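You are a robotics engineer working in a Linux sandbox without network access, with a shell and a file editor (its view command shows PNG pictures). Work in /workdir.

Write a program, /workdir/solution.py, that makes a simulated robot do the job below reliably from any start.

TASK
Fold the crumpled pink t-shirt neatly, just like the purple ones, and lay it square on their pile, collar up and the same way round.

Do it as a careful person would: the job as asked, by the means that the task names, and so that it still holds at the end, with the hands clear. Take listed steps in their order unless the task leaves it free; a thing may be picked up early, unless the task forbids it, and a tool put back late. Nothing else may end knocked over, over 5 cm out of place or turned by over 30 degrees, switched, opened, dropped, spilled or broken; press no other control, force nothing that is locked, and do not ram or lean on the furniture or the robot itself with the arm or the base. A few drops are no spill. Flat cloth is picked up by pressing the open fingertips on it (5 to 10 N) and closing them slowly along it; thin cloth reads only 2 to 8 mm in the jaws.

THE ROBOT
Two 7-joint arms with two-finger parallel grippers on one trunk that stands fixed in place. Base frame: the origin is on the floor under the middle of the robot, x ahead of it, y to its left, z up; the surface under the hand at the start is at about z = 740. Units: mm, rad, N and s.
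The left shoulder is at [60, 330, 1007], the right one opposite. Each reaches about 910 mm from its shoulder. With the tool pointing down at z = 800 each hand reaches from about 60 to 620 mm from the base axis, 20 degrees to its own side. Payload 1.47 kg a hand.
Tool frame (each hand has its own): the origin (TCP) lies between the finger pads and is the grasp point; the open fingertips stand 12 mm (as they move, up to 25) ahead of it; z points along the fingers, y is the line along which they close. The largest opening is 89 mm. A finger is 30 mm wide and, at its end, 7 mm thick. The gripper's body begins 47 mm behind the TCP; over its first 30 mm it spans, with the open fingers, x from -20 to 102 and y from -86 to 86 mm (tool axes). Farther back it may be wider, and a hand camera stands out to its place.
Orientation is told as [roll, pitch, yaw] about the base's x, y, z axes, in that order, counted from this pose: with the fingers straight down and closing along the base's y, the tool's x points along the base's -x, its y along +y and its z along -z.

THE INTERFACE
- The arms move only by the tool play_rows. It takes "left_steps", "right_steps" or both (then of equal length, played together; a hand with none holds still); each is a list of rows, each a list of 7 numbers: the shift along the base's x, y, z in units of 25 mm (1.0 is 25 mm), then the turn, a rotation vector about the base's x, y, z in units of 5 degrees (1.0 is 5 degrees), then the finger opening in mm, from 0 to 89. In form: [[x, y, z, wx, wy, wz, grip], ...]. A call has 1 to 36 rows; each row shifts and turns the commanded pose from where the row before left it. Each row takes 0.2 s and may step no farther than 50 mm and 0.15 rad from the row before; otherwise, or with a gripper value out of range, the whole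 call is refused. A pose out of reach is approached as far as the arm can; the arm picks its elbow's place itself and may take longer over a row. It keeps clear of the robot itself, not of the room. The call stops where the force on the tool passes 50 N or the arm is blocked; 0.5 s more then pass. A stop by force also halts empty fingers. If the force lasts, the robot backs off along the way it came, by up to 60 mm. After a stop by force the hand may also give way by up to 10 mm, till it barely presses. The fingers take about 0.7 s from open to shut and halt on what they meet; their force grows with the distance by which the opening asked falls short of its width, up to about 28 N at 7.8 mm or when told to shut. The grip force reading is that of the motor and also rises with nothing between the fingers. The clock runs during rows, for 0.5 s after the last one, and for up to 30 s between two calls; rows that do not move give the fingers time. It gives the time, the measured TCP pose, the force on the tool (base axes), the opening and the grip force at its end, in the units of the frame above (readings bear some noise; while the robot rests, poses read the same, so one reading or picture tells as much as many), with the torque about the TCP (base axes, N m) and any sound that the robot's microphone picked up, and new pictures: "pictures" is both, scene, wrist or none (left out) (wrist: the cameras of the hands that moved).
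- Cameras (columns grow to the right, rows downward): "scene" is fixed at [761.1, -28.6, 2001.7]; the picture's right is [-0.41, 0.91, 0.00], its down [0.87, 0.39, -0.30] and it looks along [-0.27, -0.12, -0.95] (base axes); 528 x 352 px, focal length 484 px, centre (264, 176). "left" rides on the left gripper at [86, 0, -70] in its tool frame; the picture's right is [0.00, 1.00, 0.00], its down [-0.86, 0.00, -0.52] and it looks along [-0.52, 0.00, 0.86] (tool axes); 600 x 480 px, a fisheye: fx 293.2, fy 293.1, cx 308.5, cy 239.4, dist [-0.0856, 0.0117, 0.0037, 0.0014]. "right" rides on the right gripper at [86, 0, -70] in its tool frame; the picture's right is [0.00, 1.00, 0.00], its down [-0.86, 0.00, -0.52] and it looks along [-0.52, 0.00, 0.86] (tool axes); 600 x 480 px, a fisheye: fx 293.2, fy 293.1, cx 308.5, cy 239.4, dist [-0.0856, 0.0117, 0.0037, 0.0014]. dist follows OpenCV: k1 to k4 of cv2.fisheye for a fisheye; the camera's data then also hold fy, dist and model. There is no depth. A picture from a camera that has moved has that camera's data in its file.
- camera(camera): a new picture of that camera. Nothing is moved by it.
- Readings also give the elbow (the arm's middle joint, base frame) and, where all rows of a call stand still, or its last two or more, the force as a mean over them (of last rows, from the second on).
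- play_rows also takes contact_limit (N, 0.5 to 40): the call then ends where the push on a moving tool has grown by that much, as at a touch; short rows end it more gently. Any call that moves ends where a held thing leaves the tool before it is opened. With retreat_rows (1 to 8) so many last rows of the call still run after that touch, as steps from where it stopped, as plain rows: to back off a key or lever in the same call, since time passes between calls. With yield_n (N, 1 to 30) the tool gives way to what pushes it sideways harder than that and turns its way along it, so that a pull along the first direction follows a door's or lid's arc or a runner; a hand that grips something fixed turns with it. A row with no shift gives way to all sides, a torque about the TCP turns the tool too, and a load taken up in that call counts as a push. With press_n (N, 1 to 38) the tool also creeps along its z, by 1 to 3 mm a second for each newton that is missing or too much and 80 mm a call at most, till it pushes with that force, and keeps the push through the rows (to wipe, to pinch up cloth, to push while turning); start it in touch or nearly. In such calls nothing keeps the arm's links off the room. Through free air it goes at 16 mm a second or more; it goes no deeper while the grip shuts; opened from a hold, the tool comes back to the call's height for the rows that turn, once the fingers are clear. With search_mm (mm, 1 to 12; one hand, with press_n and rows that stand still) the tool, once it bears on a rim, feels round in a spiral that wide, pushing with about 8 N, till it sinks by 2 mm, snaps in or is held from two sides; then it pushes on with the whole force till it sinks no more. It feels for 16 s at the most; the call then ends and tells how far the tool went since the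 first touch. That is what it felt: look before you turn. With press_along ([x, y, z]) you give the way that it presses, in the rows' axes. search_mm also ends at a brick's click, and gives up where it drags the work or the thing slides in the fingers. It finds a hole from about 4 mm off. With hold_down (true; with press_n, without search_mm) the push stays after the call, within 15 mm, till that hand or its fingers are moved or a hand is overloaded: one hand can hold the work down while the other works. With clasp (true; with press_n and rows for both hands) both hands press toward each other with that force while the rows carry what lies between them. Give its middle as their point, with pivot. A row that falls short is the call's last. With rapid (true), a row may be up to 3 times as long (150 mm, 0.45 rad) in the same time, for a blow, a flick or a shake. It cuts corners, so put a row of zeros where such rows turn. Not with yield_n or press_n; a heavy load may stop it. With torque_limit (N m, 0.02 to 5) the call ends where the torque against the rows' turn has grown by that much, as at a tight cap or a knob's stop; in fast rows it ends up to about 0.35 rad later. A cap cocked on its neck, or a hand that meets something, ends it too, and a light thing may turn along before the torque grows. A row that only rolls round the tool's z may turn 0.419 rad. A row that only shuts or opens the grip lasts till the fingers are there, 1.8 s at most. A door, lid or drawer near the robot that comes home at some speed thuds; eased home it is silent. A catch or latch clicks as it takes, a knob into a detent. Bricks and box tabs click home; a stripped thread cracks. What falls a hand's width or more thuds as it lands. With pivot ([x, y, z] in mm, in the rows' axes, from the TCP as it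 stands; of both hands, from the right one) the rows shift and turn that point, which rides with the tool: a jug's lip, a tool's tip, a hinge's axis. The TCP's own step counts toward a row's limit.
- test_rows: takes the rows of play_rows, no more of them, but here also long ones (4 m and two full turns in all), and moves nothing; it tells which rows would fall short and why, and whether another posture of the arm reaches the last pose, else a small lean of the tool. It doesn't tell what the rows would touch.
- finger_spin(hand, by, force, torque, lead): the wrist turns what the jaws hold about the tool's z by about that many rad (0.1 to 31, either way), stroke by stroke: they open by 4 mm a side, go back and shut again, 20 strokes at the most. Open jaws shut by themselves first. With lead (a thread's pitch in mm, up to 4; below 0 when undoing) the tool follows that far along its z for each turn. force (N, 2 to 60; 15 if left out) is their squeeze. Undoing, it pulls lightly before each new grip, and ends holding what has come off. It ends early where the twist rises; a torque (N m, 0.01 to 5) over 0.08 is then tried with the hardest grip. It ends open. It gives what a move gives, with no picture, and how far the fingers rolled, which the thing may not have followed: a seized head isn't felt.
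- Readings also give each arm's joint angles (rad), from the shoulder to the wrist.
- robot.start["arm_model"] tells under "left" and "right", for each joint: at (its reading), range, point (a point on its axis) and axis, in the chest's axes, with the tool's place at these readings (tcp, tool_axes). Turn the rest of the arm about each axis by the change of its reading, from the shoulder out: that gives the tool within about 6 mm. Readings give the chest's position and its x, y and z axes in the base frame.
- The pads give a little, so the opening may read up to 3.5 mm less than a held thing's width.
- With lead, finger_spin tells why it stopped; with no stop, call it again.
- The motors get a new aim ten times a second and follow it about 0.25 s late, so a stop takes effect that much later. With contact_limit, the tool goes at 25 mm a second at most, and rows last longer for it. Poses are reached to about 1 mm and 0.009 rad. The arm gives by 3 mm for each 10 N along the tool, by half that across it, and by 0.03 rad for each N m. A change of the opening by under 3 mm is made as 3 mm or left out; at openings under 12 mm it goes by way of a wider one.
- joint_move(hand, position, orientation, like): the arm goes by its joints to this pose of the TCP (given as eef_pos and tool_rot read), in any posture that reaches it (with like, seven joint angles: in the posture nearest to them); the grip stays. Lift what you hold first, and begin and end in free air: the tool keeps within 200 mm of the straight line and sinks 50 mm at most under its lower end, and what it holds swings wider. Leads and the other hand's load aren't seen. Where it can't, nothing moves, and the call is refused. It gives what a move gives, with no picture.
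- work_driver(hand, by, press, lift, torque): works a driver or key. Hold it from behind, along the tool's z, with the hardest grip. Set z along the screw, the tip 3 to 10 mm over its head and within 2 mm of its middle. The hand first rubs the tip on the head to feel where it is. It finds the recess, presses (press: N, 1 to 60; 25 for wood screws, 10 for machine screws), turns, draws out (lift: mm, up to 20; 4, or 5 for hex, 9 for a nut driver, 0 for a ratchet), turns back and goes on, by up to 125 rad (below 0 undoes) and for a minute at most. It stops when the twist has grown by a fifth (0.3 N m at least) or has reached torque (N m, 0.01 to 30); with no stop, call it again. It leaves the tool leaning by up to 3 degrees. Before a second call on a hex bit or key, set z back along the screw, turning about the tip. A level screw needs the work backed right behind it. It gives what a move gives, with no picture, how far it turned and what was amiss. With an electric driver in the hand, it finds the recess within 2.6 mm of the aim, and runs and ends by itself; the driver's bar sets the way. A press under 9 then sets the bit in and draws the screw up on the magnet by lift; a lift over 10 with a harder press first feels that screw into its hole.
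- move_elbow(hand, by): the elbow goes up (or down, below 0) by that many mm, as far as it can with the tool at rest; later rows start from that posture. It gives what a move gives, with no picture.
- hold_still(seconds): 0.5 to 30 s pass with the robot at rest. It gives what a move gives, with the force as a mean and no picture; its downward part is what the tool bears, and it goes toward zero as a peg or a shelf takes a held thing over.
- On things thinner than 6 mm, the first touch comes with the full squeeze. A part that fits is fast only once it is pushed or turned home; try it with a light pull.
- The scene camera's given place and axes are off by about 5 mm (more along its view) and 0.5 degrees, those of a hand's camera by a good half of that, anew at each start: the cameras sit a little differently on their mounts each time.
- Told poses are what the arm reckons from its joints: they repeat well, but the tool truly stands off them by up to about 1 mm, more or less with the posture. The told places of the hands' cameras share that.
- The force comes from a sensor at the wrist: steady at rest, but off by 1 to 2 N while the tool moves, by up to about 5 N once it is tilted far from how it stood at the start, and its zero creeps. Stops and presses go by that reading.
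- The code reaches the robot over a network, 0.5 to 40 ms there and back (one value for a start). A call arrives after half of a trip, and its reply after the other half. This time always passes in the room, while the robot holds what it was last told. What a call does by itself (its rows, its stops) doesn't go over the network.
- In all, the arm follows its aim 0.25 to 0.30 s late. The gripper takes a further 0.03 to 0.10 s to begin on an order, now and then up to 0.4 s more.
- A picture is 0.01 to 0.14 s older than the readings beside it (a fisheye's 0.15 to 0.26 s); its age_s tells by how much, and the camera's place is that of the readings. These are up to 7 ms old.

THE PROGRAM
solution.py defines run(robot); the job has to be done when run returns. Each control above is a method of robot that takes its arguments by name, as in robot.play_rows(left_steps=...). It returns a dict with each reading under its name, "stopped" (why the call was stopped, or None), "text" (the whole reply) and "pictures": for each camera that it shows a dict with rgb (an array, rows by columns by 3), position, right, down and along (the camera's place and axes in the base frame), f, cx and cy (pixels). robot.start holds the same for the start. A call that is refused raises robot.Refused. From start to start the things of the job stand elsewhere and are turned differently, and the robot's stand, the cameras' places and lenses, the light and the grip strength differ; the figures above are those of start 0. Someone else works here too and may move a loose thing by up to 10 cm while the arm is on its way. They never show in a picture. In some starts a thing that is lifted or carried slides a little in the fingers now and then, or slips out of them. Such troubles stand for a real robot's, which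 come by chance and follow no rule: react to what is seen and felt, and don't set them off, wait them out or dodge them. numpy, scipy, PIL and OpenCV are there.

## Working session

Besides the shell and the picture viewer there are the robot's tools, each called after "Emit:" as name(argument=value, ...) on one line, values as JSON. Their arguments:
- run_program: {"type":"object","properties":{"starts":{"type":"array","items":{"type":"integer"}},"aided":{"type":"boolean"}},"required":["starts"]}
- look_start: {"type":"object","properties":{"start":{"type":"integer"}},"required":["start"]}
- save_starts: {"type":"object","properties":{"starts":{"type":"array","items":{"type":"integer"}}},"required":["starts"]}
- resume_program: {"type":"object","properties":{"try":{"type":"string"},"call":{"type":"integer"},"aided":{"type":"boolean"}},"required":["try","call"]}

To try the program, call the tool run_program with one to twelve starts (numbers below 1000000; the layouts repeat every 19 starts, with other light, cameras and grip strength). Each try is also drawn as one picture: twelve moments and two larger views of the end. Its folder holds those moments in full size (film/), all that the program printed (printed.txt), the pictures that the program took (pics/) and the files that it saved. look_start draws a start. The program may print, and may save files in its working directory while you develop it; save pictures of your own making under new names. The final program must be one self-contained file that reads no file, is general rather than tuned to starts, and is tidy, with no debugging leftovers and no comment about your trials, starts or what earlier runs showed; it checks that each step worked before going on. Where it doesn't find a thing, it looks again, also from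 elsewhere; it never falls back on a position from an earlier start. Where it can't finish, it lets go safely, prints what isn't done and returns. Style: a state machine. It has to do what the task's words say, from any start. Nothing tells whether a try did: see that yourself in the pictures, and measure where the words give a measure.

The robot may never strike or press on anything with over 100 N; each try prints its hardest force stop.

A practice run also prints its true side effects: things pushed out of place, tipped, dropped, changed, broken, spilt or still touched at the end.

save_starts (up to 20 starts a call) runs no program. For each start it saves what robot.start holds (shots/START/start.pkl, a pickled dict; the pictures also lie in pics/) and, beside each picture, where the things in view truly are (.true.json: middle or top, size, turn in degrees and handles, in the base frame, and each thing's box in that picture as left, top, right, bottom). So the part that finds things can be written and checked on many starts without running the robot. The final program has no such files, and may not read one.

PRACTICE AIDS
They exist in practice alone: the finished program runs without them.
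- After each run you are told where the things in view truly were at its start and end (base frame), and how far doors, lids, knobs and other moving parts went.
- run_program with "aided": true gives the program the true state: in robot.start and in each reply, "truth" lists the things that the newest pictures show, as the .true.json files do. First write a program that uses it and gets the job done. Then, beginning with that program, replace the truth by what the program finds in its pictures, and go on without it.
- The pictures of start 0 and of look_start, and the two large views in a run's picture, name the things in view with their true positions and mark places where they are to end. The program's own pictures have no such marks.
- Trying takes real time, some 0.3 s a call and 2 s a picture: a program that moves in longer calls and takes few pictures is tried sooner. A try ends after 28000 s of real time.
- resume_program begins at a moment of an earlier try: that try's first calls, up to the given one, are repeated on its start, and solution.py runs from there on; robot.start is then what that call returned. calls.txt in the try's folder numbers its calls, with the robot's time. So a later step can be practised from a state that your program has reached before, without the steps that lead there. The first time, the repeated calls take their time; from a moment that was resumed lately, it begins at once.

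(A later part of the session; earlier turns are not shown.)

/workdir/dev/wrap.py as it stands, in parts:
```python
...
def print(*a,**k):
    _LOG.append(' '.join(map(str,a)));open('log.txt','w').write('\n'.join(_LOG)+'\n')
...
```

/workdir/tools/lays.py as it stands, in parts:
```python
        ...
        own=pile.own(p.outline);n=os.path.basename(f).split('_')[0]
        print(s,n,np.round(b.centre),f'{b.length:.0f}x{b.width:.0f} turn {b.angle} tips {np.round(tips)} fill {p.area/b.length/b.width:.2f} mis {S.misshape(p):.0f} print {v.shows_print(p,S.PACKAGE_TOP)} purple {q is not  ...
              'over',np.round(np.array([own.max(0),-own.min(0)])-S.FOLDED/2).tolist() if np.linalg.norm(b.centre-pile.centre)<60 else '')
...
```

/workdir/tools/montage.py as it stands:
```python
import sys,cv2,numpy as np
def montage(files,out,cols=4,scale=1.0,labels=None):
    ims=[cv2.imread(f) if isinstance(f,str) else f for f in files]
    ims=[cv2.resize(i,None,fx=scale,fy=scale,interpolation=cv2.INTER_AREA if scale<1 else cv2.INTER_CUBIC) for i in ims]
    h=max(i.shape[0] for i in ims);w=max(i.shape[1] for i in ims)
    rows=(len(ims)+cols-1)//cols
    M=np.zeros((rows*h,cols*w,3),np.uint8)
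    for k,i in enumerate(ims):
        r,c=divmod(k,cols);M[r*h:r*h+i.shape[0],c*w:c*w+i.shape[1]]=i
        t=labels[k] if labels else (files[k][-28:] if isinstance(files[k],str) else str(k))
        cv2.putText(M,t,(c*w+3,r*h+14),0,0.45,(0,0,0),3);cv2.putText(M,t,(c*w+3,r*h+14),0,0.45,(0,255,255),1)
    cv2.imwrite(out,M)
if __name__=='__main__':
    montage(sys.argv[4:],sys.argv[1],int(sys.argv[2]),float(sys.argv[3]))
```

View /workdir/view/f41.png

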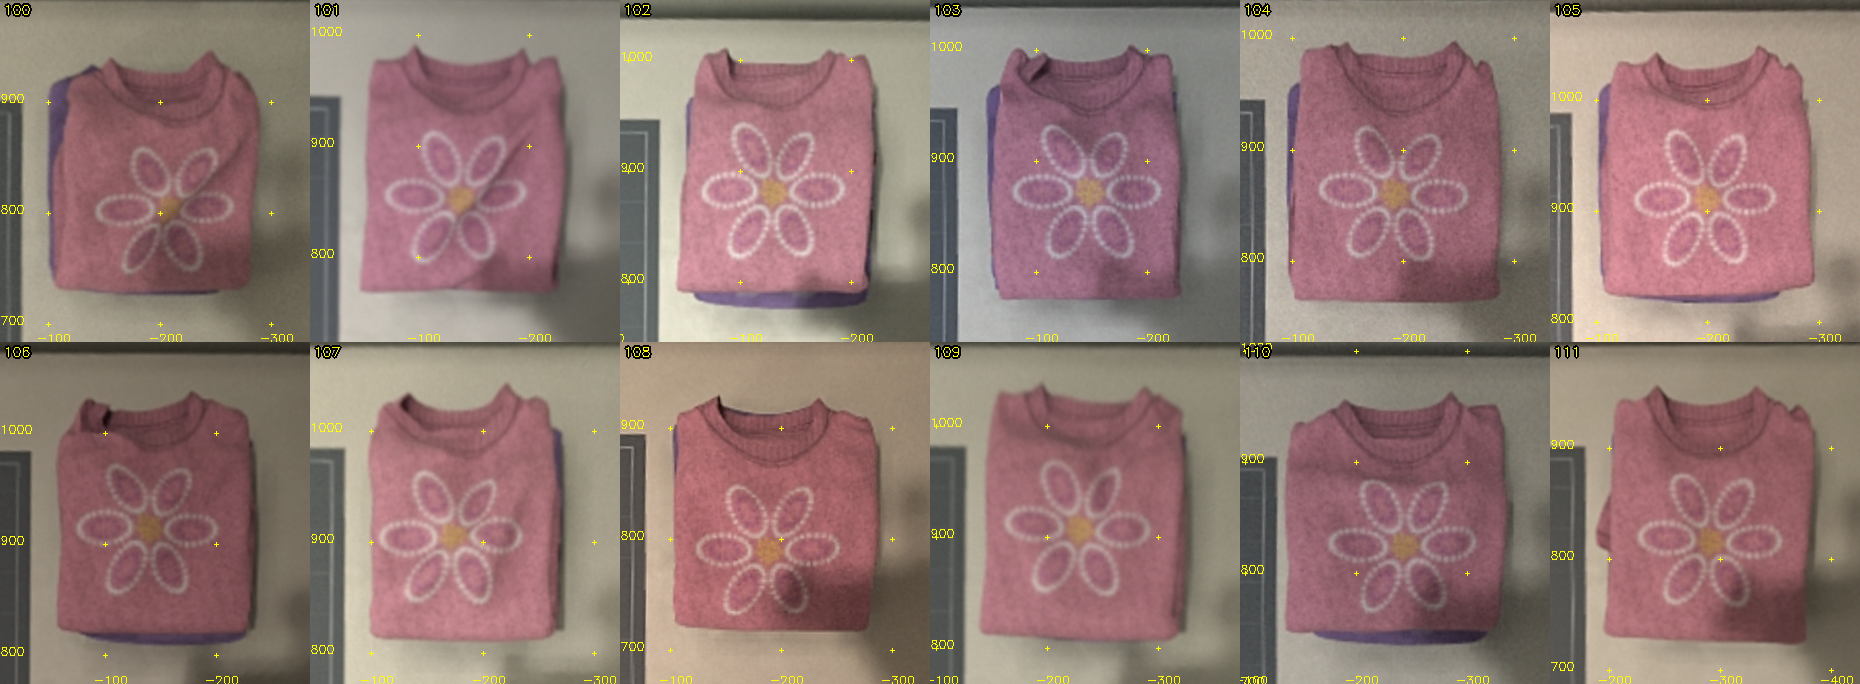

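```bash
cd /workdir; cat src/d_arms.py; sed -n 285,332p src/e_job.py
```

```text
# ---------------------------------------------------------------- moving

# A hand's pose is its place, its yaw about the vertical (the fingers close along yaw + 90,
# the camera sits toward yaw + 180) and its lean: a level vector that points the way the
# fingertips do and is as long as the angle by which they do so.
SHOULDER_AT = {"left": np.array([60.0, 330.0]), "right": np.array([60.0, -330.0])}
REACH_HEIGHTS = (765, 900, 1030, 1200, 1300)
REACH_LEANS = (0, 15, 30, 45, 60)
REACH = np.array([[695, 755, 805, 835, 845],
                  [685, 745, 805, 845, 865],
                  [635, 715, 775, 835, 865],
                  [525, 615, 695, 765, 825],
                  [405, 505, 615, 695, 765]], float)


def azimuth(hand, point):
    return bearing(point[:2] - SHOULDER_AT[hand])


def reach_lean(hand, place):
    """The least lean with which a hand gets to a place."""
    way = place[:2] - SHOULDER_AT[hand]
    reaches = [np.interp(place[2], REACH_HEIGHTS, column) for column in REACH.T]
    return np.interp(np.linalg.norm(way), reaches, REACH_LEANS) * unit(way)


def within_reach(hand, pose):
    """A pose with as much more lean as it takes to get there."""
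    needed = reach_lean(hand, pose[:3])
    lack = max(np.linalg.norm(needed) - 3 - pose[4:6] @ unit(needed), 0)
    return pose + np.r_[0, 0, 0, 0, lack * unit(needed), 0]


def lean_apart(hand, place):
    """A lean that reaches a place and keeps the hand clear of the other one beside it."""
    ahead, aside = reach_lean(hand, place)
    return np.array([ahead, -SIDE[hand] * max(-SIDE[hand] * aside, 15)])


def wrist_yaw(hand, closing, uses):
    """The yaw for closing along a line that leaves the wrist most room; uses are (point, turn)."""
    def strain(yaw):
        return max(abs(yaw + turn - azimuth(hand, point) - 180) for point, turn in uses)
    return min((closing - 90 + 180 * k for k in range(-3, 6)), key=strain)


def step(place=None, yaw=None, lean=None, grip=None, rows=1):
    """A waypoint that takes at least so many rows; what is left out stays as it is."""
    parts = zip((place, yaw, lean, grip), (3, 1, 2, 1))
    return np.hstack([np.full(size, np.nan) if part is None else part for part, size in parts]
                     + [rows]).astype(float)


def orientation(pose):
    lean = Rotation.from_rotvec([pose[5], -pose[4], 0], degrees=True)
    return lean * Rotation.from_euler("z", pose[3], degrees=True)


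def level_lean(hand, point, yaw):
    """A lean that reaches a point of the table and keeps both fingertips level if it can."""
    lean = reach_lean(hand, at(point, TABLE + 25))
    along = unit(lean) @ heading(yaw)
    return heading(yaw) * np.linalg.norm(lean) / along if abs(along) > 0.5 else lean


@dataclass
class Pinch:
    """Where and how a hand takes the shirt's rim off the table."""
    point: np.ndarray    # on the rim
    outward: np.ndarray
    yaw: float
    lean: np.ndarray
    inset: float = 8     # of the fingers' middle from the rim
    opening: float = 28
    band: float = 6      # how far to the side the pinch may move to take the outermost cloth
    level: float = TABLE + 4  # the height of the cloth's top
    force: float = 6
    thickness: float = 1.8    # the least that a sound hold reads in the jaws


class Arms:
    """Plays waypoints on the two arms."""

    def __init__(self, robot):
        self.robot = robot
        self.reading = robot.start
        self.table_tones = {}
        self.grip = {hand: self.width(hand) if self.width(hand) > 15 else 0.0 for hand in HANDS}
        self.yaw = {hand: azimuth(hand, self.place(hand)) + 180
                    + SIDE[hand] * np.degrees(self.reading[hand + "_joint angles"][6])
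                    for hand in HANDS}

    def place(self, hand):
        return np.array(self.reading[hand + "_eef_pos"], float)

    def width(self, hand):
        return self.reading[hand + "_grip_width"]

    def holds(self, hand):
        return self.grip[hand] == 0 and self.width(hand) > 1.0

    def pose(self, hand):
        turn = Rotation.from_euler("xyz", self.reading[hand + "_tool_rot"])
        fingers = turn.apply(-UP)
        lean = np.degrees(np.arccos(np.clip(-fingers[2], -1, 1))) * unit(fingers[:2])
        upright = orientation([0, 0, 0, 0, *lean]).inv() * turn
        yaw = self.yaw[hand] + wrap(bearing(upright.apply([1, 0, 0])) - self.yaw[hand])
        return np.array([*self.place(hand), yaw, *lean, self.grip[hand]])

    def shifted(self, hand, by, **rest):
        return step(self.place(hand) + by, **rest)

    def plan(self, paths, pace):
        """Each hand's pose, row by row, with the hands passing their waypoints together."""
        poses = {hand: [self.pose(hand)] for hand in paths}
        for index in range(max(map(len, paths.values()))):
            changes, count = {}, 1
            for hand, path in paths.items():
                last, goal = poses[hand][-1], path[index] if index < len(path) else step()
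                pose = within_reach(hand, np.where(np.isnan(goal[:7]), last, goal[:7]))
                changes[hand] = change = pose - last
                turn = np.hypot(change[3], np.linalg.norm(change[4:6]))
                count = max(count, goal[7], np.linalg.norm(change[:3]) / pace, turn / 8)
            count = int(np.ceil(count))
            for hand, change in changes.items():
                start = poses[hand][-1]
                poses[hand] += [start + change * (k + 1) / count for k in range(count)]
        return poses

    @staticmethod
    def rows(poses):
        return [[*((b[:3] - a[:3]) / 25).tolist(),
                 *((orientation(b) * orientation(a).inv()).as_rotvec(degrees=True) / 5).tolist(),
                 float(np.clip(b[6], 0, 89))] for a, b in zip(poses, poses[1:])]

    def move(self, paths, pace=48, rest=0, pictures="none", **options):
        """Move along waypoints; a row goes at most `pace` far, and `rest` still rows follow."""
        poses = {hand: way + way[-1:] * rest for hand, way in self.plan(paths, pace).items()}
        done, total = 0, max(map(len, poses.values())) - 1
        while done < total:
            end = min(done + 36, total)
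            steps = {hand + "_steps": self.rows(way[done:end + 1]) for hand, way in poses.items()}
            self.reading = self.robot.play_rows(
                **steps, pictures=pictures if end == total else "none", **options)
            stopped = self.reading["stopped"]
            row = re.search(r"row (\d+)", stopped or "")
            done = done + int(row.group(1)) if row else end
            for hand, way in poses.items():
                self.yaw[hand], self.grip[hand] = way[done][3], way[done][6]
            if stopped and ("held thing" not in stopped or self.dropped(paths)):
                raise Trouble(stopped)
            if stopped:
                left = {hand: [np.r_[pose, 1] for pose in way[done:]] for hand, way in poses.items()}
                return self.move(left, pace, 0, pictures, **options)
        short = max(np.linalg.norm(way[-1][:3] - self.place(hand)) for hand, way in poses.items())
        if short > 25 and "press_n" not in options:
            raise Trouble("a hand did not get to its place")

    def dropped(self, hands):
        return any(self.grip[hand] == 0 and not self.holds(hand) for hand in hands)

    def carry(self, paths, **options):
        """Move with cloth in the hands, and see that it is still there."""
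        self.move(paths, **options)
        if self.dropped(paths):
            raise Trouble("the cloth slipped from the fingers")

    def twisted(self, hand):
        """Whether the upper arm has wound itself away from its usual posture."""
        return abs(self.reading[hand + "_joint angles"][2]) > 0.55

    def straighten(self, hand, place):
        """Go to a place in the posture that has the elbow on top, clear of wall and trunk."""
        twist = -SIDE[hand] * np.radians(azimuth(hand, place))
        self.reading = self.robot.joint_move(
            hand=hand, position=place.tolist(), orientation=[0.0, 0.0, float(np.pi)],
            like=[0.1, 0.0, 0.15, 1.9, 0.0, 1.2, float(twist)])
        self.yaw[hand] = 180.0

    def pinch(self, pinches):
        """Take hold of the cloth; a hand that gets too little of it takes a deeper bite."""
        for _ in range(3):
            self.close_on(pinches)
            pinches = {hand: replace(pinch, inset=pinch.inset + 6, opening=pinch.opening + 10,
                                     force=min(10, pinch.force + 2))
                       for hand, pinch in pinches.items() if self.width(hand) < pinch.thickness}
            if not pinches:
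                return
            self.release(pinches)
        raise Trouble("the pinch caught no cloth")

    def close_on(self, pinches):
        """Find the rim from close above, press the open fingertips on it and close them."""
        def over(pinch, point, by):
            lean = np.radians(np.linalg.norm(pinch.lean))
            z = pinch.level + 4 + 24 * np.cos(lean) + 15 * np.sin(lean)
            back = orientation([0, 0, 0, 0, *pinch.lean]).apply(UP)
            return step(at(point, z) + by * back, pinch.yaw, pinch.lean, pinch.opening)

        self.move({hand: [over(pinch, pinch.point, 125)] for hand, pinch in pinches.items()},
                  rest=1, pictures="wrist")
        paths = {}
        for hand, pinch in pinches.items():
            rim = self.seen([hand]).border(pinch.point, pinch.outward, pinch.band, pinch.level + 2)
            paths[hand] = [over(pinch, rim - pinch.inset * pinch.outward, by) for by in (45, 0)]
        self.move(paths)
        self.move({hand: [step(rows=3), step(grip=0)] for hand in pinches},
                  press_n=max(pinch.force for pinch in pinches.values()), press_along=[0, 0, -1])

    def release(self, hands, opening=24):
        self.move({hand: [self.shifted(hand, 4 * UP, grip=opening, rows=2),
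                          self.shifted(hand, 7 * UP),
                          self.shifted(hand, 117 * UP, rows=3)] for hand in hands})

    def middle(self):
        return (self.place("left") + self.place("right"))[:2] / 2

    def span(self):
        """From the right hand to the left one."""
        return self.place("left") - self.place("right")

    def tighten(self, tension=0.8):
        """Part the hands until the cloth between them is taut."""
        for _ in range(16):
            along = unit(self.span())
            pull = np.subtract(self.reading["right_contact_force"], self.reading["left_contact_force"])
            if pull @ along / 2 > tension:
                return
            by = 6 if pull @ along / 2 > 0.35 else 10
            self.carry({hand: [self.shifted(hand, by * SIDE[hand] * along)] for hand in HANDS}, rest=2)

    def seen(self, hands):
        """The view that these hands' cameras had at the end of the last move."""
        cameras = [self.reading["pictures"][hand] for hand in hands]
        for hand, camera in zip(hands, cameras):
            if hand not in self.table_tones:
                self.table_tones[hand] = table_tones(camera["rgb"])
        return View(cameras, [self.table_tones[hand] for hand in hands])

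    def view(self, places, lean=12):
        """Look down from these places."""
        self.move({hand: [step(place, 180, (lean, 0), 89)] for hand, place in places.items()},
                  rest=1, pictures="wrist")
        return self.seen(places)


                          for far, down, twisting in descent]), pace=40)
        self.released = [arms.place(hand)[:2] for hand in HANDS]
        arms.release(HANDS)

    # ------------------------------------------------------------ folding

    def fold_over(self, hand, goal, above):
        """Carry what a hand holds over an arc to a place, and let go a little above the table."""
        arms = self.arms
        start = arms.place(hand)
        travel = goal - start[:2]
        size = np.linalg.norm(travel)
        arc = [start + at(travel * along, size * up) for along, up in FOLD_ARC] + [start + at(travel, above)]
        arms.carry({hand: [step(place, lean=1.2 * reach_lean(hand, place + 60 * UP)) for place in arc]},
                   pace=35)
        arms.release([hand], opening=22)

    def outermost(self, part, side):
        """The point of the shirt's rim by which a part of one side is folded in."""
        u, v = (self.shape.own(self.shirt.outline) * (1, side)).T
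        if abs(u.max() - NECK[0]) > 30 or abs(u.min()) > 30:
            raise Trouble("the shirt has shifted")
        appeal = {"hem": v - 3 * abs(u - 25), "sleeve": np.where(u > 190, v + 0.35 * u, 0), "rest": v}
        return self.shirt.outline[np.argmax(appeal[part])]

    def fold_side(self, hand):
        """Fold one side in: the hem's corner, the sleeve, and then whatever still sticks out."""
        shape, side = self.shape, -SIDE[hand]
        outward, middle = heading(shape.angle + 90 * side), shape.place(MIDDLE + CREASE_SHIFT)
        crease = shape.place(SHOULDER_CREASE * (1, side) + CREASE_SHIFT)
        sleeve = self.outermost("sleeve", side)  # the hem will drag it out of its place
        for part in ("hem", "sleeve", "rest", "rest", "none"):
            if (self.outermost("rest", side) - middle) @ outward < FOLDED[1] / 2 + 10:
                return
            if part == "none":
                raise Trouble("a side does not stay folded")
            point = self.outermost(part, side)
            inset, band, above = (10, 20, 20) if part == "sleeve" else (7, 6, 12)
            lean = level_lean(hand, point, shape.angle) + (np.interp(point[0], (420, 520), (0, 6)), 0)
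            yaw = 180 + wrap(shape.angle - 180)
            self.arms.pinch({hand: Pinch(point, outward, yaw, lean, inset, opening=26, band=band)})
            held = self.arms.place(hand)[:2]
            origin = sleeve - inset * outward if part == "sleeve" else held
            beyond = max((origin - middle) @ outward - SIDE_CREASES[part], 15)
            goal = origin - 2 * beyond * outward + SIDE_SLANTS[part] * heading(shape.angle)
            if part == "sleeve":  # the shoulder's seam has to fold at its crease, whichever point is held
                goal = crease + unit(goal - crease) * np.linalg.norm(held - crease)
            self.fold_over(hand, goal, above)
```

```bash
cd /workdir; for s in 100 106 108; do echo == $s; head -2 runs/041_start$s/calls.txt | cut -c1-200; grep -n -i -B3 -A3 "stop\|block" runs/041_start$s/calls.txt | cut -c1-260 | head -30; done; python tools/lays.py 041 100,101,106,108; cp view/m.png view/l41.png
```

```text
== 100
1 5.2 s play_rows
2 8.5 s joint_move
== 106
1 5.2 s play_rows
2 8.6 s joint_move
== 108
1 5.2 s play_rows
2 8.5 s joint_move
100 401 [649.  75.] 216x184 turn 0.0 tips [-14.  12.] fill 0.89 mis 20 print True purple False over [[-3.0, -14.0], [-11.0, 8.0]]
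100 409 [ 654. -190.] 210x186 turn 0.0 tips [-13.   7.] fill 0.89 mis 20 print True purple False over 
100 415 [ 837. -196.] 216x186 turn 0.0 tips [-13.   3.] fill 0.87 mis 20 print True purple False over 
101 153 [646.  89.] 224x180 turn 1.0 tips [-2.  6.] fill 0.91 mis 13 print True purple False over [[-2.0, -1.0], [-4.0, -8.0]]
101 161 [ 651. -132.] 219x183 turn -1.0 tips [-8.  2.] fill 0.91 mis 12 print True purple False over 
101 168 [ 877. -142.] 220x182 turn -2.5 tips [-0.  4.] fill 0.91 mis 12 print True purple False over Traceback (most recent call last):
  File "/workdir/tools/lays.py", line 16, in <module>
    own=pile.own(p.outline);n=os.path.basename(f).split('_')[0]
        ^^^^^^^^
AttributeError: 'NoneType' object has no attribute 'own'
```

View /workdir/view/l41.png

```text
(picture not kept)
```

```bash
cd /workdir; sed -i 's/        own=pile.own(p.outline);/        if pile is None: continue\n        own=pile.own(p.outline);/; s/mis {S.misshape(p):.0f} print/mis {S.misshape(p):.0f} wr {S.wrinkling(v,p,S.PACKAGE_TOP):.0f} print/' tools/lays.py; python tools/lays.py 041 100,101,106,108 && cp view/m.png view/l41.png; ls runs/041_start106 runs/041_start106/film; cat runs/041_start106/printed.txt
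```

```text
100 401 [649.  75.] 216x184 turn 0.0 tips [-14.  12.] fill 0.89 mis 20 wr 21 print True purple False over [[-3.0, -14.0], [-11.0, 8.0]]
100 409 [ 654. -190.] 210x186 turn 0.0 tips [-13.   7.] fill 0.89 mis 20 wr 22 print True purple False over 
100 415 [ 837. -196.] 216x186 turn 0.0 tips [-13.   3.] fill 0.87 mis 20 wr 21 print True purple False over 
101 153 [646.  89.] 224x180 turn 1.0 tips [-2.  6.] fill 0.91 mis 13 wr 10 print True purple False over [[-2.0, -1.0], [-4.0, -8.0]]
101 161 [ 651. -132.] 219x183 turn -1.0 tips [-8.  2.] fill 0.91 mis 12 wr 10 print True purple False over 
101 168 [ 877. -142.] 220x182 turn -2.5 tips [-0.  4.] fill 0.91 mis 12 wr 15 print True purple False over 
106 212 [693.  74.] 232x186 turn 0.0 tips [-13.   9.] fill 0.87 mis 22 wr 14 print True purple False over [[11.0, -1.0], [-10.0, -2.0]]
106 238 [ 444. -159.] 174x132 turn 0.0 tips [-50.  40.] fill 0.72 mis 118 wr 40 print True purple False over 
106 271 [507. -44.] 167x383 turn 5.5 tips [46. 21.] fill 0.65 mis 215 wr 38 print False purple True over 
106 473 [705.  80.] 231x184 turn 1.0 tips [-1.  9.] fill 0.87 mis 20 wr 25 print True purple False over [[14.0, 5.0], [-13.0, -11.0]]
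106 498 [ 452. -165.] 163x149 turn 10.0 tips [-6. -0.] fill 0.79 mis 110 wr 38 print True purple False over 
106 517 [595.  32.] 220x374 turn 0.0 tips [ 123. -129.] fill 0.69 mis 216 wr 32 print True purple True over 
106 687 [698.  74.] 226x176 turn -4.0 tips [-50.  22.] fill 0.87 mis 50 wr 7 print True purple False over [[16.0, -5.0], [-19.0, -9.0]]
106 711 [ 480. -140.] 155x151 turn 27.5 tips [-50.   4.] fill 0.73 mis 107 wr 39 print False purple False over 
106 845 [703.  63.] 216x180 turn 0.0 tips [ 0. 22.] fill 0.88 mis 22 wr 10 print True purple False over [[16.0, -2.0], [-30.0, -6.0]]
106 868 [ 499. -158.] 139x169 turn -26.0 tips [-29.  48.] fill 0.79 mis 89 wr 38 print True purple False over 
106 886 [607.  41.] 182x290 turn -4.0 tips [ 68. -68.] fill 0.78 mis 102 wr 41 print False purple True over 
106 1041 [679.  61.] 223x180 turn 1.0 tips [11. 20.] fill 0.89 mis 20 wr 5 print True purple False over [[1.0, -3.0], [-7.0, -7.0]]
106 1048 [ 681. -135.] 222x181 turn -1.0 tips [ 8. 18.] fill 0.89 mis 18 wr 5 print True purple False over 
106 1055 [ 927. -145.] 216x180 turn 0.0 tips [ 4. 22.] fill 0.90 mis 22 wr 4 print True purple False over 
108 164 [631.  70.] 212x186 turn 0.0 tips [ 5. 11.] fill 0.91 mis 16 wr 4 print True purple False over [[-11.0, -5.0], [-7.0, 2.0]]
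108 173 [ 633. -187.] 210x185 turn -1.5 tips [ 1. 13.] fill 0.91 mis 18 wr 4 print True purple False over 
108 180 [ 632. -187.] 212x185 turn -1.0 tips [-0. 12.] fill 0.91 mis 16 wr 4 print True purple False over 
108 190 [ 823. -195.] 208x184 turn 0.0 tips [ 6. 12.] fill 0.92 mis 20 wr 5 print True purple False over 
runs/041_start106:
calls.txt
film
film.png
pics
printed.txt
solution.py

runs/041_start106/film:
00_0s.png
01_49s.png
02_126s.png
03_205s.png
04_410s.png
05_632s.png
06_864s.png
07_1067s.png
08_1455s.png
09_1789s.png
10_2327s.png
11_2459s.png
Trouble: stopped in row 18 (right hand): the arm was blocked (forearm on something outside); the commanded pose is now the measured one
```

View /workdir/view/l41.png

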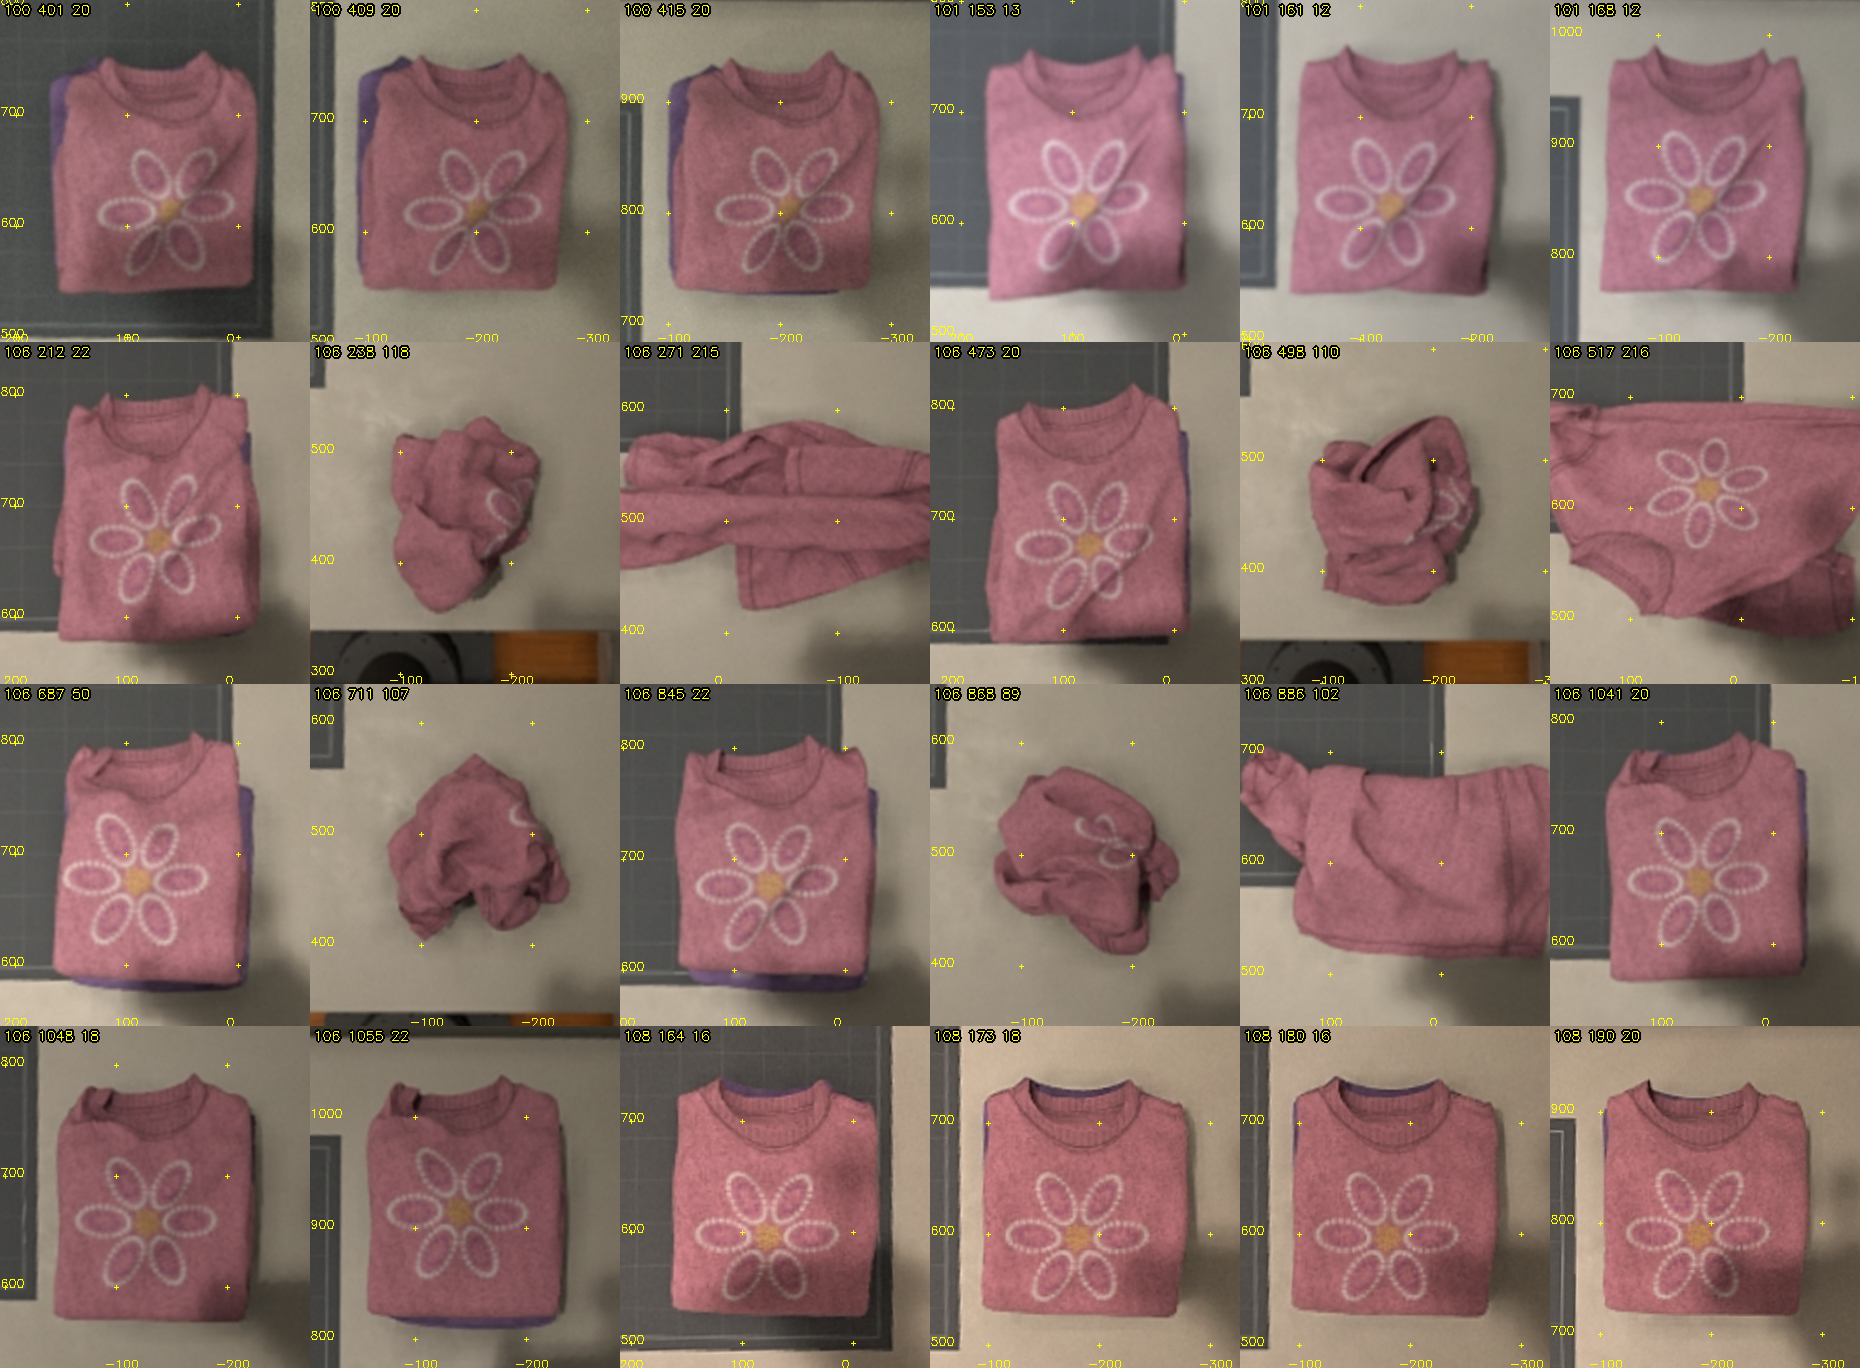

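View /workdir/runs/041_start106/film.png

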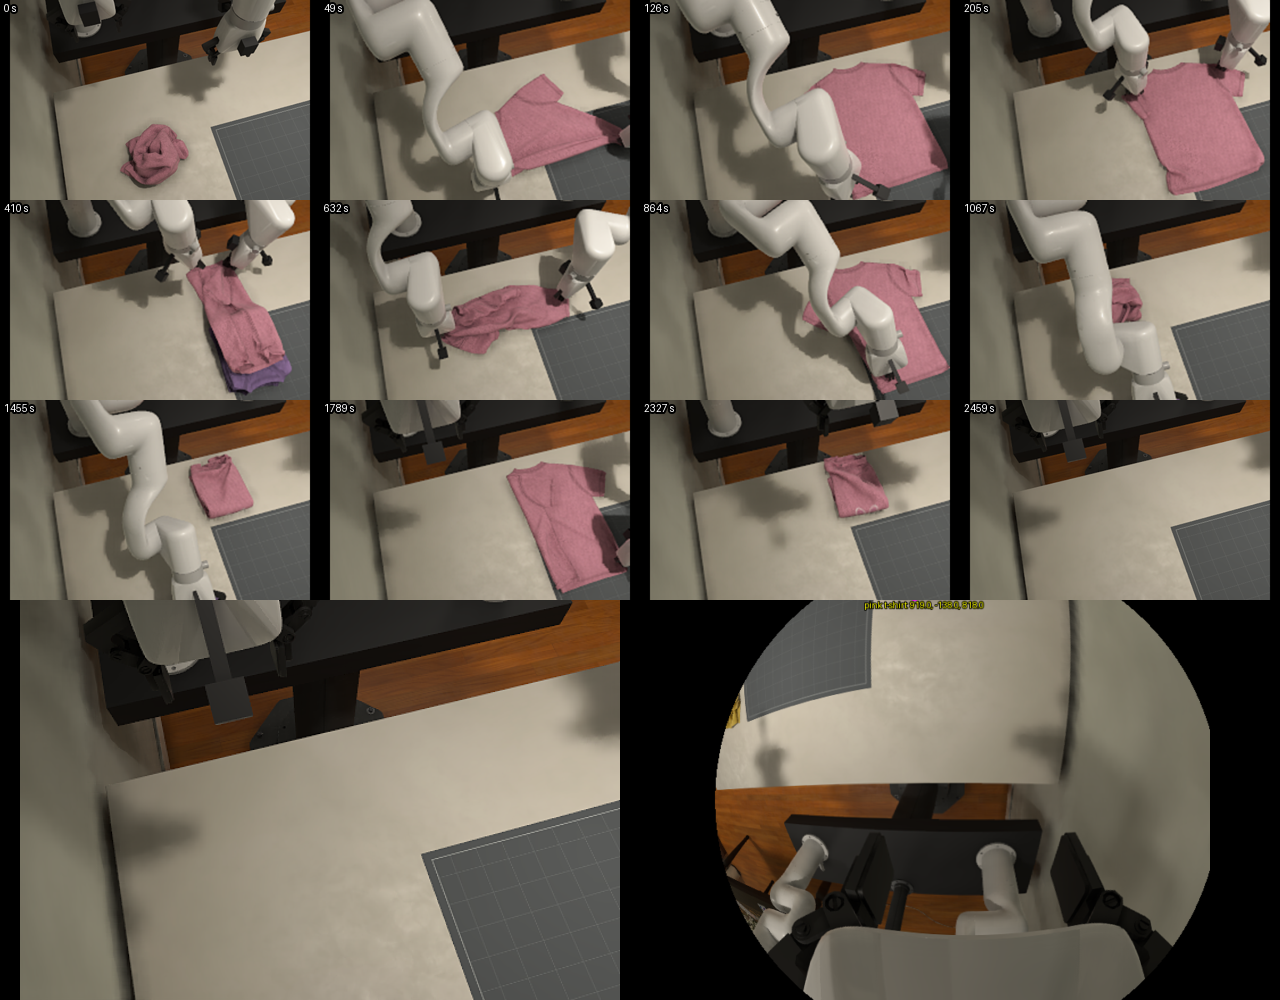

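```bash
cd /workdir; cat > /tmp/seq.py <<'E'
import sys,glob,os,json,numpy as np
run=f'/workdir/runs/041_start{sys.argv[1]}'
N={}
for f in glob.glob(run+'/pics/*.json'):
    n,h=os.path.basename(f)[:-5].split('_')[:2]
    if h!='scene': N.setdefault(int(n),{})[h]=json.load(open(f))
lo,hi=int(sys.argv[2]),int(sys.argv[3]);prev=0;out=[]
for n in sorted(N):
    if lo<=n<=hi: out.append(f"{n}(+{n-prev}) "+' '.join(h[0].upper()+','.join(str(int(round(v,-1))) for v in c['position']) for h,c in sorted(N[n].items())))
    prev=n
print(' | '.join(out))
E
python /tmp/seq.py 100 0 420; echo; python /tmp/seq.py 106 0 1100; grep -n joint_move runs/041_start106/calls.txt | tr '\n' ';'
```

```text
0(+0) L300,30,1130 R320,-380,1100 | 4(+4) L510,140,1310 R510,-140,1310 | 5(+1) L620,140,1330 R620,-140,1330 | 8(+3) R620,-270,1280 | 9(+1) R670,-180,970 | 16(+7) L460,150,1240 | 18(+2) L520,130,970 | 31(+13) L540,230,1310 R530,-50,1310 | 34(+3) R550,30,1280 | 35(+1) R450,-150,970 | 42(+7) L460,150,1240 | 44(+2) L580,200,970 | 56(+12) L540,230,1310 R540,-50,1310 | 57(+1) L660,280,970 R460,120,970 | 71(+14) L540,230,1310 R540,-50,1310 | 72(+1) L790,180,970 R770,-20,980 | 83(+11) L540,230,1310 R540,-50,1310 | 84(+1) L410,340,960 R450,-140,970 | 95(+11) L540,230,1310 R540,-50,1310 | 97(+2) R770,-70,980 | 103(+6) R520,80,1280 | 104(+1) R540,-110,970 | 110(+6) R520,80,1280 | 113(+3) L770,230,970 | 117(+4) L770,230,970 | 123(+6) L520,80,1280 | 124(+1) L530,310,970 | 130(+6) L520,80,1280 | 133(+3) L660,260,940 R660,-90,910 | 138(+5) L540,230,1310 R530,-50,1310 | 141(+3) R530,90,1280 | 142(+1) R390,230,970 | 148(+6) L460,150,1240 | 149(+1) L550,150,970 | 160(+11) L530,230,1300 R540,-50,1310 | 163(+3) R590,20,1280 | 164(+1) R440,180,970 | 170(+6) L460,150,1240 | 171(+1) L560,90,970 | 182(+11) L530,230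,1300 R540,-50,1310 | 184(+2) R550,70,1280 | 185(+1) R460,220,970 | 191(+6) L460,150,1230 | 192(+1) L570,110,970 | 202(+10) L540,230,1310 R530,-50,1310 | 204(+2) R590,60,1280 | 205(+1) R470,230,970 | 211(+6) L460,150,1240 | 212(+1) L600,60,970 | 222(+10) L530,230,1310 R540,-50,1310 | 225(+3) R560,40,1280 | 226(+1) R520,260,970 | 231(+5) L460,150,1230 | 232(+1) L520,150,970 | 242(+10) L540,230,1310 R540,-50,1310 | 243(+1) L750,240,970 R470,210,970 | 253(+10) L540,230,1310 R540,-50,1310 | 255(+2) R610,90,1290 | 257(+2) R780,-30,980 | 262(+5) L460,150,1240 | 263(+1) L520,110,970 | 275(+12) L530,230,1310 R540,-50,1310 | 277(+2) R580,80,1280 | 278(+1) R370,110,970 | 284(+6) L460,150,1240 | 285(+1) L440,190,970 | 298(+13) L540,230,1300 R540,-50,1310 | 299(+1) L430,-70,970 R640,-200,970 | 307(+8) L540,230,1310 R530,-50,1310 | 308(+1) L770,200,970 R760,10,980 | 320(+12) L540,230,1310 R540,-50,1310 | 321(+1) L440,320,970 R450,-150,970 | 331(+10) L540,230,1310 R540,-50,1310 | 333(+2) R770,-70,980 | 338(+5) R520,90,1280 | 339(+1) R530,-110,970 | 345(+6) R520,90,1280 | 347(+2) L770,240,970 | 351(+4) L770,240,970 | 356(+5) L520,90,1280 | 357(+1) L550,310,970 | 363(+6) L520,90,1280 | 365(+2) L670,260,940 R660,-90,920 | 369(+4) R660,-90,920 | 375(+6) L540,230,1310 R530,-50,1310 | 377(+2) R770,-180,1210 | 384(+7) R640,80,1290 | 385(+1) L540,230,1310 R530,-50,1310 | 387(+2) L370,270,940 R360,-70,940 | 393(+6) L530,230,1300 R540,-50,1310 | 395(+2) L430,270,940 R420,-110,940 | 401(+6) R630,80,1290 | 409(+8) R650,-180,1280 | 415(+6) R770,-190,1210

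0(+0) L370,50,1050 R290,-270,1160 | 4(+4) L510,140,1310 R510,-140,1310 | 6(+2) L620,140,1330 R620,-140,1330 | 9(+3) R620,-210,1280 | 10(+1) R710,-170,970 | 17(+7) L560,150,1240 | 18(+1) L530,190,970 | 30(+12) L580,210,1310 R580,-70,1310 | 32(+2) L500,-100,970 R730,-190,970 | 43(+11) L580,210,1310 R580,-70,1310 | 45(+2) L820,180,980 R750,0,980 | 56(+11) L580,210,1300 R580,-70,1310 | 57(+1) L490,280,970 R490,-190,970 | 68(+11) L580,210,1300 R580,-70,1310 | 69(+1) L810,190,980 R790,-60,990 | 80(+11) L580,210,1310 R580,-70,1310 | 81(+1) L490,310,970 R480,-170,970 | 91(+10) L580,210,1310 R580,-70,1310 | 92(+1) L810,190,980 R790,-70,990 | 102(+10) L580,210,1310 R580,-70,1310 | 103(+1) L490,300,970 R470,-180,970 | 113(+10) L580,210,1310 R580,-70,1310 | 114(+1) L820,180,970 R790,-60,990 | 123(+9) L580,210,1310 R580,-70,1310 | 125(+2) L500,310,970 R470,-160,970 | 136(+11) L580,210,1310 R580,-70,1310 | 139(+3) R780,-80,990 | 144(+5) R570,70,1280 | 146(+2) R540,-100,970 | 151(+5) R570,70,1280 | 154(+3) L810,220,980 | 159(+5) L570,70,1280 | 160(+1) L580,290,970 | 166(+6) L570,70,1280 | 168(+2) L700,250,940 R680,-130,910 | 174(+6) L580,210,1310 R580,-70,1310 | 177(+3) R800,-140,1200 | 182(+5) R800,-150,1200 | 190(+8) R660,60,1270 | 191(+1) L580,210,1310 R580,-70,1310 | 193(+2) L410,250,940 R420,-120,940 | 199(+6) L580,210,1310 R580,-70,1310 | 201(+2) L440,250,940 R450,-130,940 | 205(+4) R450,-130,940 | 212(+7) R660,70,1270 | 213(+1) L580,210,1310 R580,-70,1310 | 216(+3) R580,200,1030 | 221(+5) L580,210,1310 R580,-70,1310 | 223(+2) R660,70,1270 | 229(+6) R800,-150,1200 | 234(+5) R800,-150,1200 | 235(+1) L580,210,1310 R580,-70,1310 | 238(+3) R490,-160,1280 | 239(+1) R570,-160,970 | 244(+5) L560,150,1240 | 245(+1) L520,170,960 | 256(+11) L580,210,1310 R580,-70,1310 | 258(+2) R590,20,1280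 | 259(+1) R600,230,970 | 269(+10) L580,210,1300 R580,-70,1310 | 271(+2) R510,-50,1280 | 272(+1) R530,220,970 | 278(+6) L560,150,1230 | 279(+1) L690,160,970 | 288(+9) L580,210,1310 R580,-70,1310 | 291(+3) R590,50,1280 | 292(+1) R570,260,970 | 297(+5) L560,150,1230 | 298(+1) L580,190,970 | 302(+4) L580,190,970 | 313(+11) L580,210,1310 R580,-70,1310 | 314(+1) L780,280,970 R500,210,970 | 324(+10) L580,210,1310 R580,-70,1310 | 326(+2) R630,60,1280 | 327(+1) R640,130,970 | 331(+4) R640,130,970 | 337(+6) L560,150,1240 | 338(+1) L570,90,970 | 348(+10) L580,210,1310 R580,-70,1310 | 350(+2) R580,10,1280 | 351(+1) R500,180,970 | 357(+6) L560,150,1230 | 358(+1) L640,140,970 | 368(+10) L580,210,1310 R580,-70,1310 | 369(+1) L470,-70,970 R660,-220,970 | 378(+9) L580,210,1310 R580,-70,1310 | 379(+1) L810,190,980 R790,-40,980 | 383(+4) R790,-40,990 | 392(+9) L580,210,1310 R580,-70,1310 | 393(+1) L490,260,970 R520,-200,970 | 401(+8) L580,210,1310 R580,-70,1310 | 403(+2) R780,-70,990 | 409(+6) R570,60,1280 | 410(+1) R570,-140,970 | 415(+5) R570,60,1280 | 417(+2) L810,230,980 | 422(+5) L570,60,1280 | 423(+1) L590,270,970 | 428(+5) L570,60,1280 | 431(+3) L710,250,930 R690,-130,890 | 436(+5) L580,210,1310 R580,-70,1310 | 438(+2) R800,-140,1200 | 443(+5) R800,-140,1200 | 451(+8) R660,70,1270 | 456(+5) R670,70,1270 | 457(+1) L580,210,1300 R580,-70,1310 | 459(+2) L410,240,940 R430,-110,940 | 464(+5) L580,210,1310 R580,-70,1310 | 466(+2) L450,250,940 R470,-130,940 | 473(+7) R670,60,1270 | 474(+1) L580,210,1310 R580,-70,1310 | 476(+2) R620,210,1040 | 481(+5) L580,210,1300 R580,-70,1310 | 483(+2) R670,60,1270 | 489(+6) R800,-150,1210 | 495(+6) R800,-140,1200 | 496(+1) L580,210,1310 R580,-70,1310 | 498(+2) R490,-170,1280 | 499(+1) R560,-170,970 | 504(+5) L560,150,1240 | 505(+1) L580,140,970 | 515(+10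) L580,210,1310 R580,-70,1310 | 517(+2) R610,30,1280 | 519(+2) R500,110,970 | 524(+5) L560,150,1240 | 525(+1) L610,90,970 | 538(+13) L580,210,1310 R580,-70,1310 | 539(+1) L780,270,960 R480,170,970 | 548(+9) L580,210,1310 R580,-70,1310 | 550(+2) R630,60,1280 | 551(+1) R550,240,970 | 556(+5) L560,150,1240 | 557(+1) L720,150,970 | 566(+9) L580,210,1310 R580,-70,1310 | 567(+1) L460,-60,960 R660,-210,970 | 576(+9) L580,210,1300 R580,-70,1310 | 577(+1) L820,190,980 R780,-50,990 | 585(+8) L580,210,1300 R580,-70,1310 | 586(+1) L490,300,970 R460,-170,970 | 594(+8) L580,210,1310 R580,-70,1310 | 596(+2) L820,190,980 R780,-60,990 | 604(+8) L580,210,1300 R580,-70,1310 | 605(+1) L480,300,970 R470,-180,970 | 612(+7) L580,210,1310 R580,-70,1310 | 616(+4) R780,-80,990 | 621(+5) R570,70,1280 | 622(+1) R560,-130,970 | 628(+6) R570,70,1280 | 630(+2) L810,230,980 | 635(+5) L570,70,1280 | 636(+1) L590,290,980 | 640(+4) L590,300,970 | 645(+5) L570,70,1280 | 647(+2) L710,250,930 R690,-130,890 | 652(+5) L580,210,1300 R580,-70,1310 | 654(+2) R800,-140,1200 | 660(+6) R800,-140,1200 | 667(+7) R660,60,1270 | 668(+1) L580,210,1300 R580,-70,1310 | 670(+2) L410,240,940 R420,-110,940 | 675(+5) L580,210,1310 R580,-70,1310 | 677(+2) L440,250,940 R450,-120,940 | 681(+4) L440,250,940 | 687(+6) R660,70,1280 | 689(+2) L580,210,1300 R580,-70,1310 | 691(+2) R570,110,1030 | 696(+5) L580,210,1300 R580,-70,1310 | 698(+2) R660,70,1280 | 703(+5) R800,-150,1210 | 708(+5) R800,-150,1200 | 709(+1) L580,210,1310 R580,-70,1310 | 711(+2) R490,-150,1280 | 712(+1) R570,-60,970 | 717(+5) L560,150,1230 | 718(+1) L540,150,970 | 728(+10) L580,210,1310 R580,-70,1310 | 730(+2) R570,10,1280 | 731(+1) R450,190,970 | 736(+5) L560,150,1240 | 737(+1) L630,180,970 | 741(+4) L630,180,970 | 749(+8) L580,210,1310 R580,-70,1310 | 750(+1) L430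,-70,970 R650,-190,970 | 758(+8) L580,210,1300 R580,-70,1310 | 759(+1) L820,200,970 R780,-50,990 | 767(+8) L580,210,1300 R580,-70,1310 | 768(+1) L470,300,970 R470,-180,970 | 776(+8) L580,210,1310 R580,-70,1310 | 778(+2) R780,-80,990 | 783(+5) R570,70,1280 | 784(+1) R570,-140,980 | 789(+5) R570,70,1280 | 791(+2) L810,230,980 | 797(+6) L570,70,1280 | 798(+1) L580,290,970 | 803(+5) L570,70,1280 | 805(+2) L710,250,920 R690,-130,890 | 810(+5) L580,210,1310 R580,-70,1310 | 812(+2) R800,-150,1200 | 817(+5) R800,-150,1200 | 824(+7) R660,50,1270 | 825(+1) L580,210,1310 R580,-70,1310 | 827(+2) L410,240,940 R410,-120,940 | 832(+5) L580,210,1310 R580,-70,1310 | 835(+3) L460,240,940 R470,-130,940 | 839(+4) L460,240,940 R470,-130,940 | 845(+6) R660,50,1270 | 846(+1) L580,210,1310 R580,-70,1310 | 848(+2) R560,80,1030 | 853(+5) L580,210,1310 R580,-70,1310 | 855(+2) R660,60,1270 | 860(+5) R800,-150,1200 | 865(+5) R800,-150,1200 | 866(+1) L580,210,1300 R580,-70,1310 | 868(+2) R500,-160,1280 | 869(+1) R630,-170,970 | 874(+5) L560,150,1230 | 876(+2) L580,0,970 | 884(+8) L580,210,1310 R580,-70,1310 | 886(+2) R610,30,1280 | 887(+1) R600,200,970 | 892(+5) L560,150,1240 | 893(+1) L610,140,970 | 902(+9) L580,210,1310 R580,-70,1310 | 904(+2) R640,40,1280 | 905(+1) R570,250,970 | 910(+5) L560,150,1230 | 911(+1) L650,120,970 | 920(+9) L580,210,1310 R580,-70,1310 | 921(+1) L320,140,970 R310,-40,970 | 928(+7) L580,210,1310 R580,-70,1310 | 930(+2) R610,70,1280 | 931(+1) R500,300,990 | 936(+5) L560,150,1240 | 937(+1) L670,160,970 | 944(+7) L580,210,1310 R580,-70,1310 | 945(+1) L420,130,970 R630,-200,970 | 952(+7) L580,210,1310 R580,-70,1310 | 953(+1) L810,190,970 R790,-50,990 | 961(+8) L580,210,1300 R580,-70,1310 | 962(+1) L480,300,960 R480,-170,970 | 969(+7) L580,210,1310 R580,-70,1310 | 971(+2) R780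,-70,990 | 976(+5) R570,70,1280 | 977(+1) R560,-140,970 | 982(+5) R570,70,1280 | 984(+2) L810,240,980 | 989(+5) L570,70,1280 | 990(+1) L580,290,970 | 995(+5) L570,70,1280 | 997(+2) L710,250,930 R700,-130,890 | 1001(+4) R700,-130,890 | 1006(+5) L580,210,1300 R580,-70,1310 | 1009(+3) R800,-140,1200 | 1014(+5) R800,-150,1200 | 1021(+7) R660,50,1270 | 1022(+1) L580,210,1310 R580,-70,1310 | 1024(+2) L410,230,940 R380,-120,940 | 1029(+5) L580,210,1310 R580,-70,1310 | 1031(+2) L460,240,940 R460,-130,940 | 1035(+4) L460,240,940 | 1041(+6) R660,50,1280 | 1048(+7) R670,-140,1270 | 1055(+7) R800,-150,1210
2:2 8.6 s joint_move;104:104 255.6 s joint_move;150:150 370.0 s joint_move;223:223 549.1 s joint_move;393:393 960.7 s joint_move;478:478 1165.8 s joint_move;552:552 1358.1 s joint_move;601:601 1472.5 s joint_move;754:754 1861.5 s joint_move;831:831 2050.5 s joint_move;946:946 2354.1 s joint_move;
```

```bash
cd /workdir; cmp solution.py runs/041_start111/solution.py && echo "solution.py is the file that was run"; grep -n "open(\|pickle\|truth\|imwrite\|start [0-9]" solution.py; python tools/montage.py view/m.png 3 0.8 runs/041_start100/pics/{133_left,138_left,138_right}.png runs/041_start106/pics/{259_right,269_left,269_right}.png
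```

```text
solution.py is the file that was run
```

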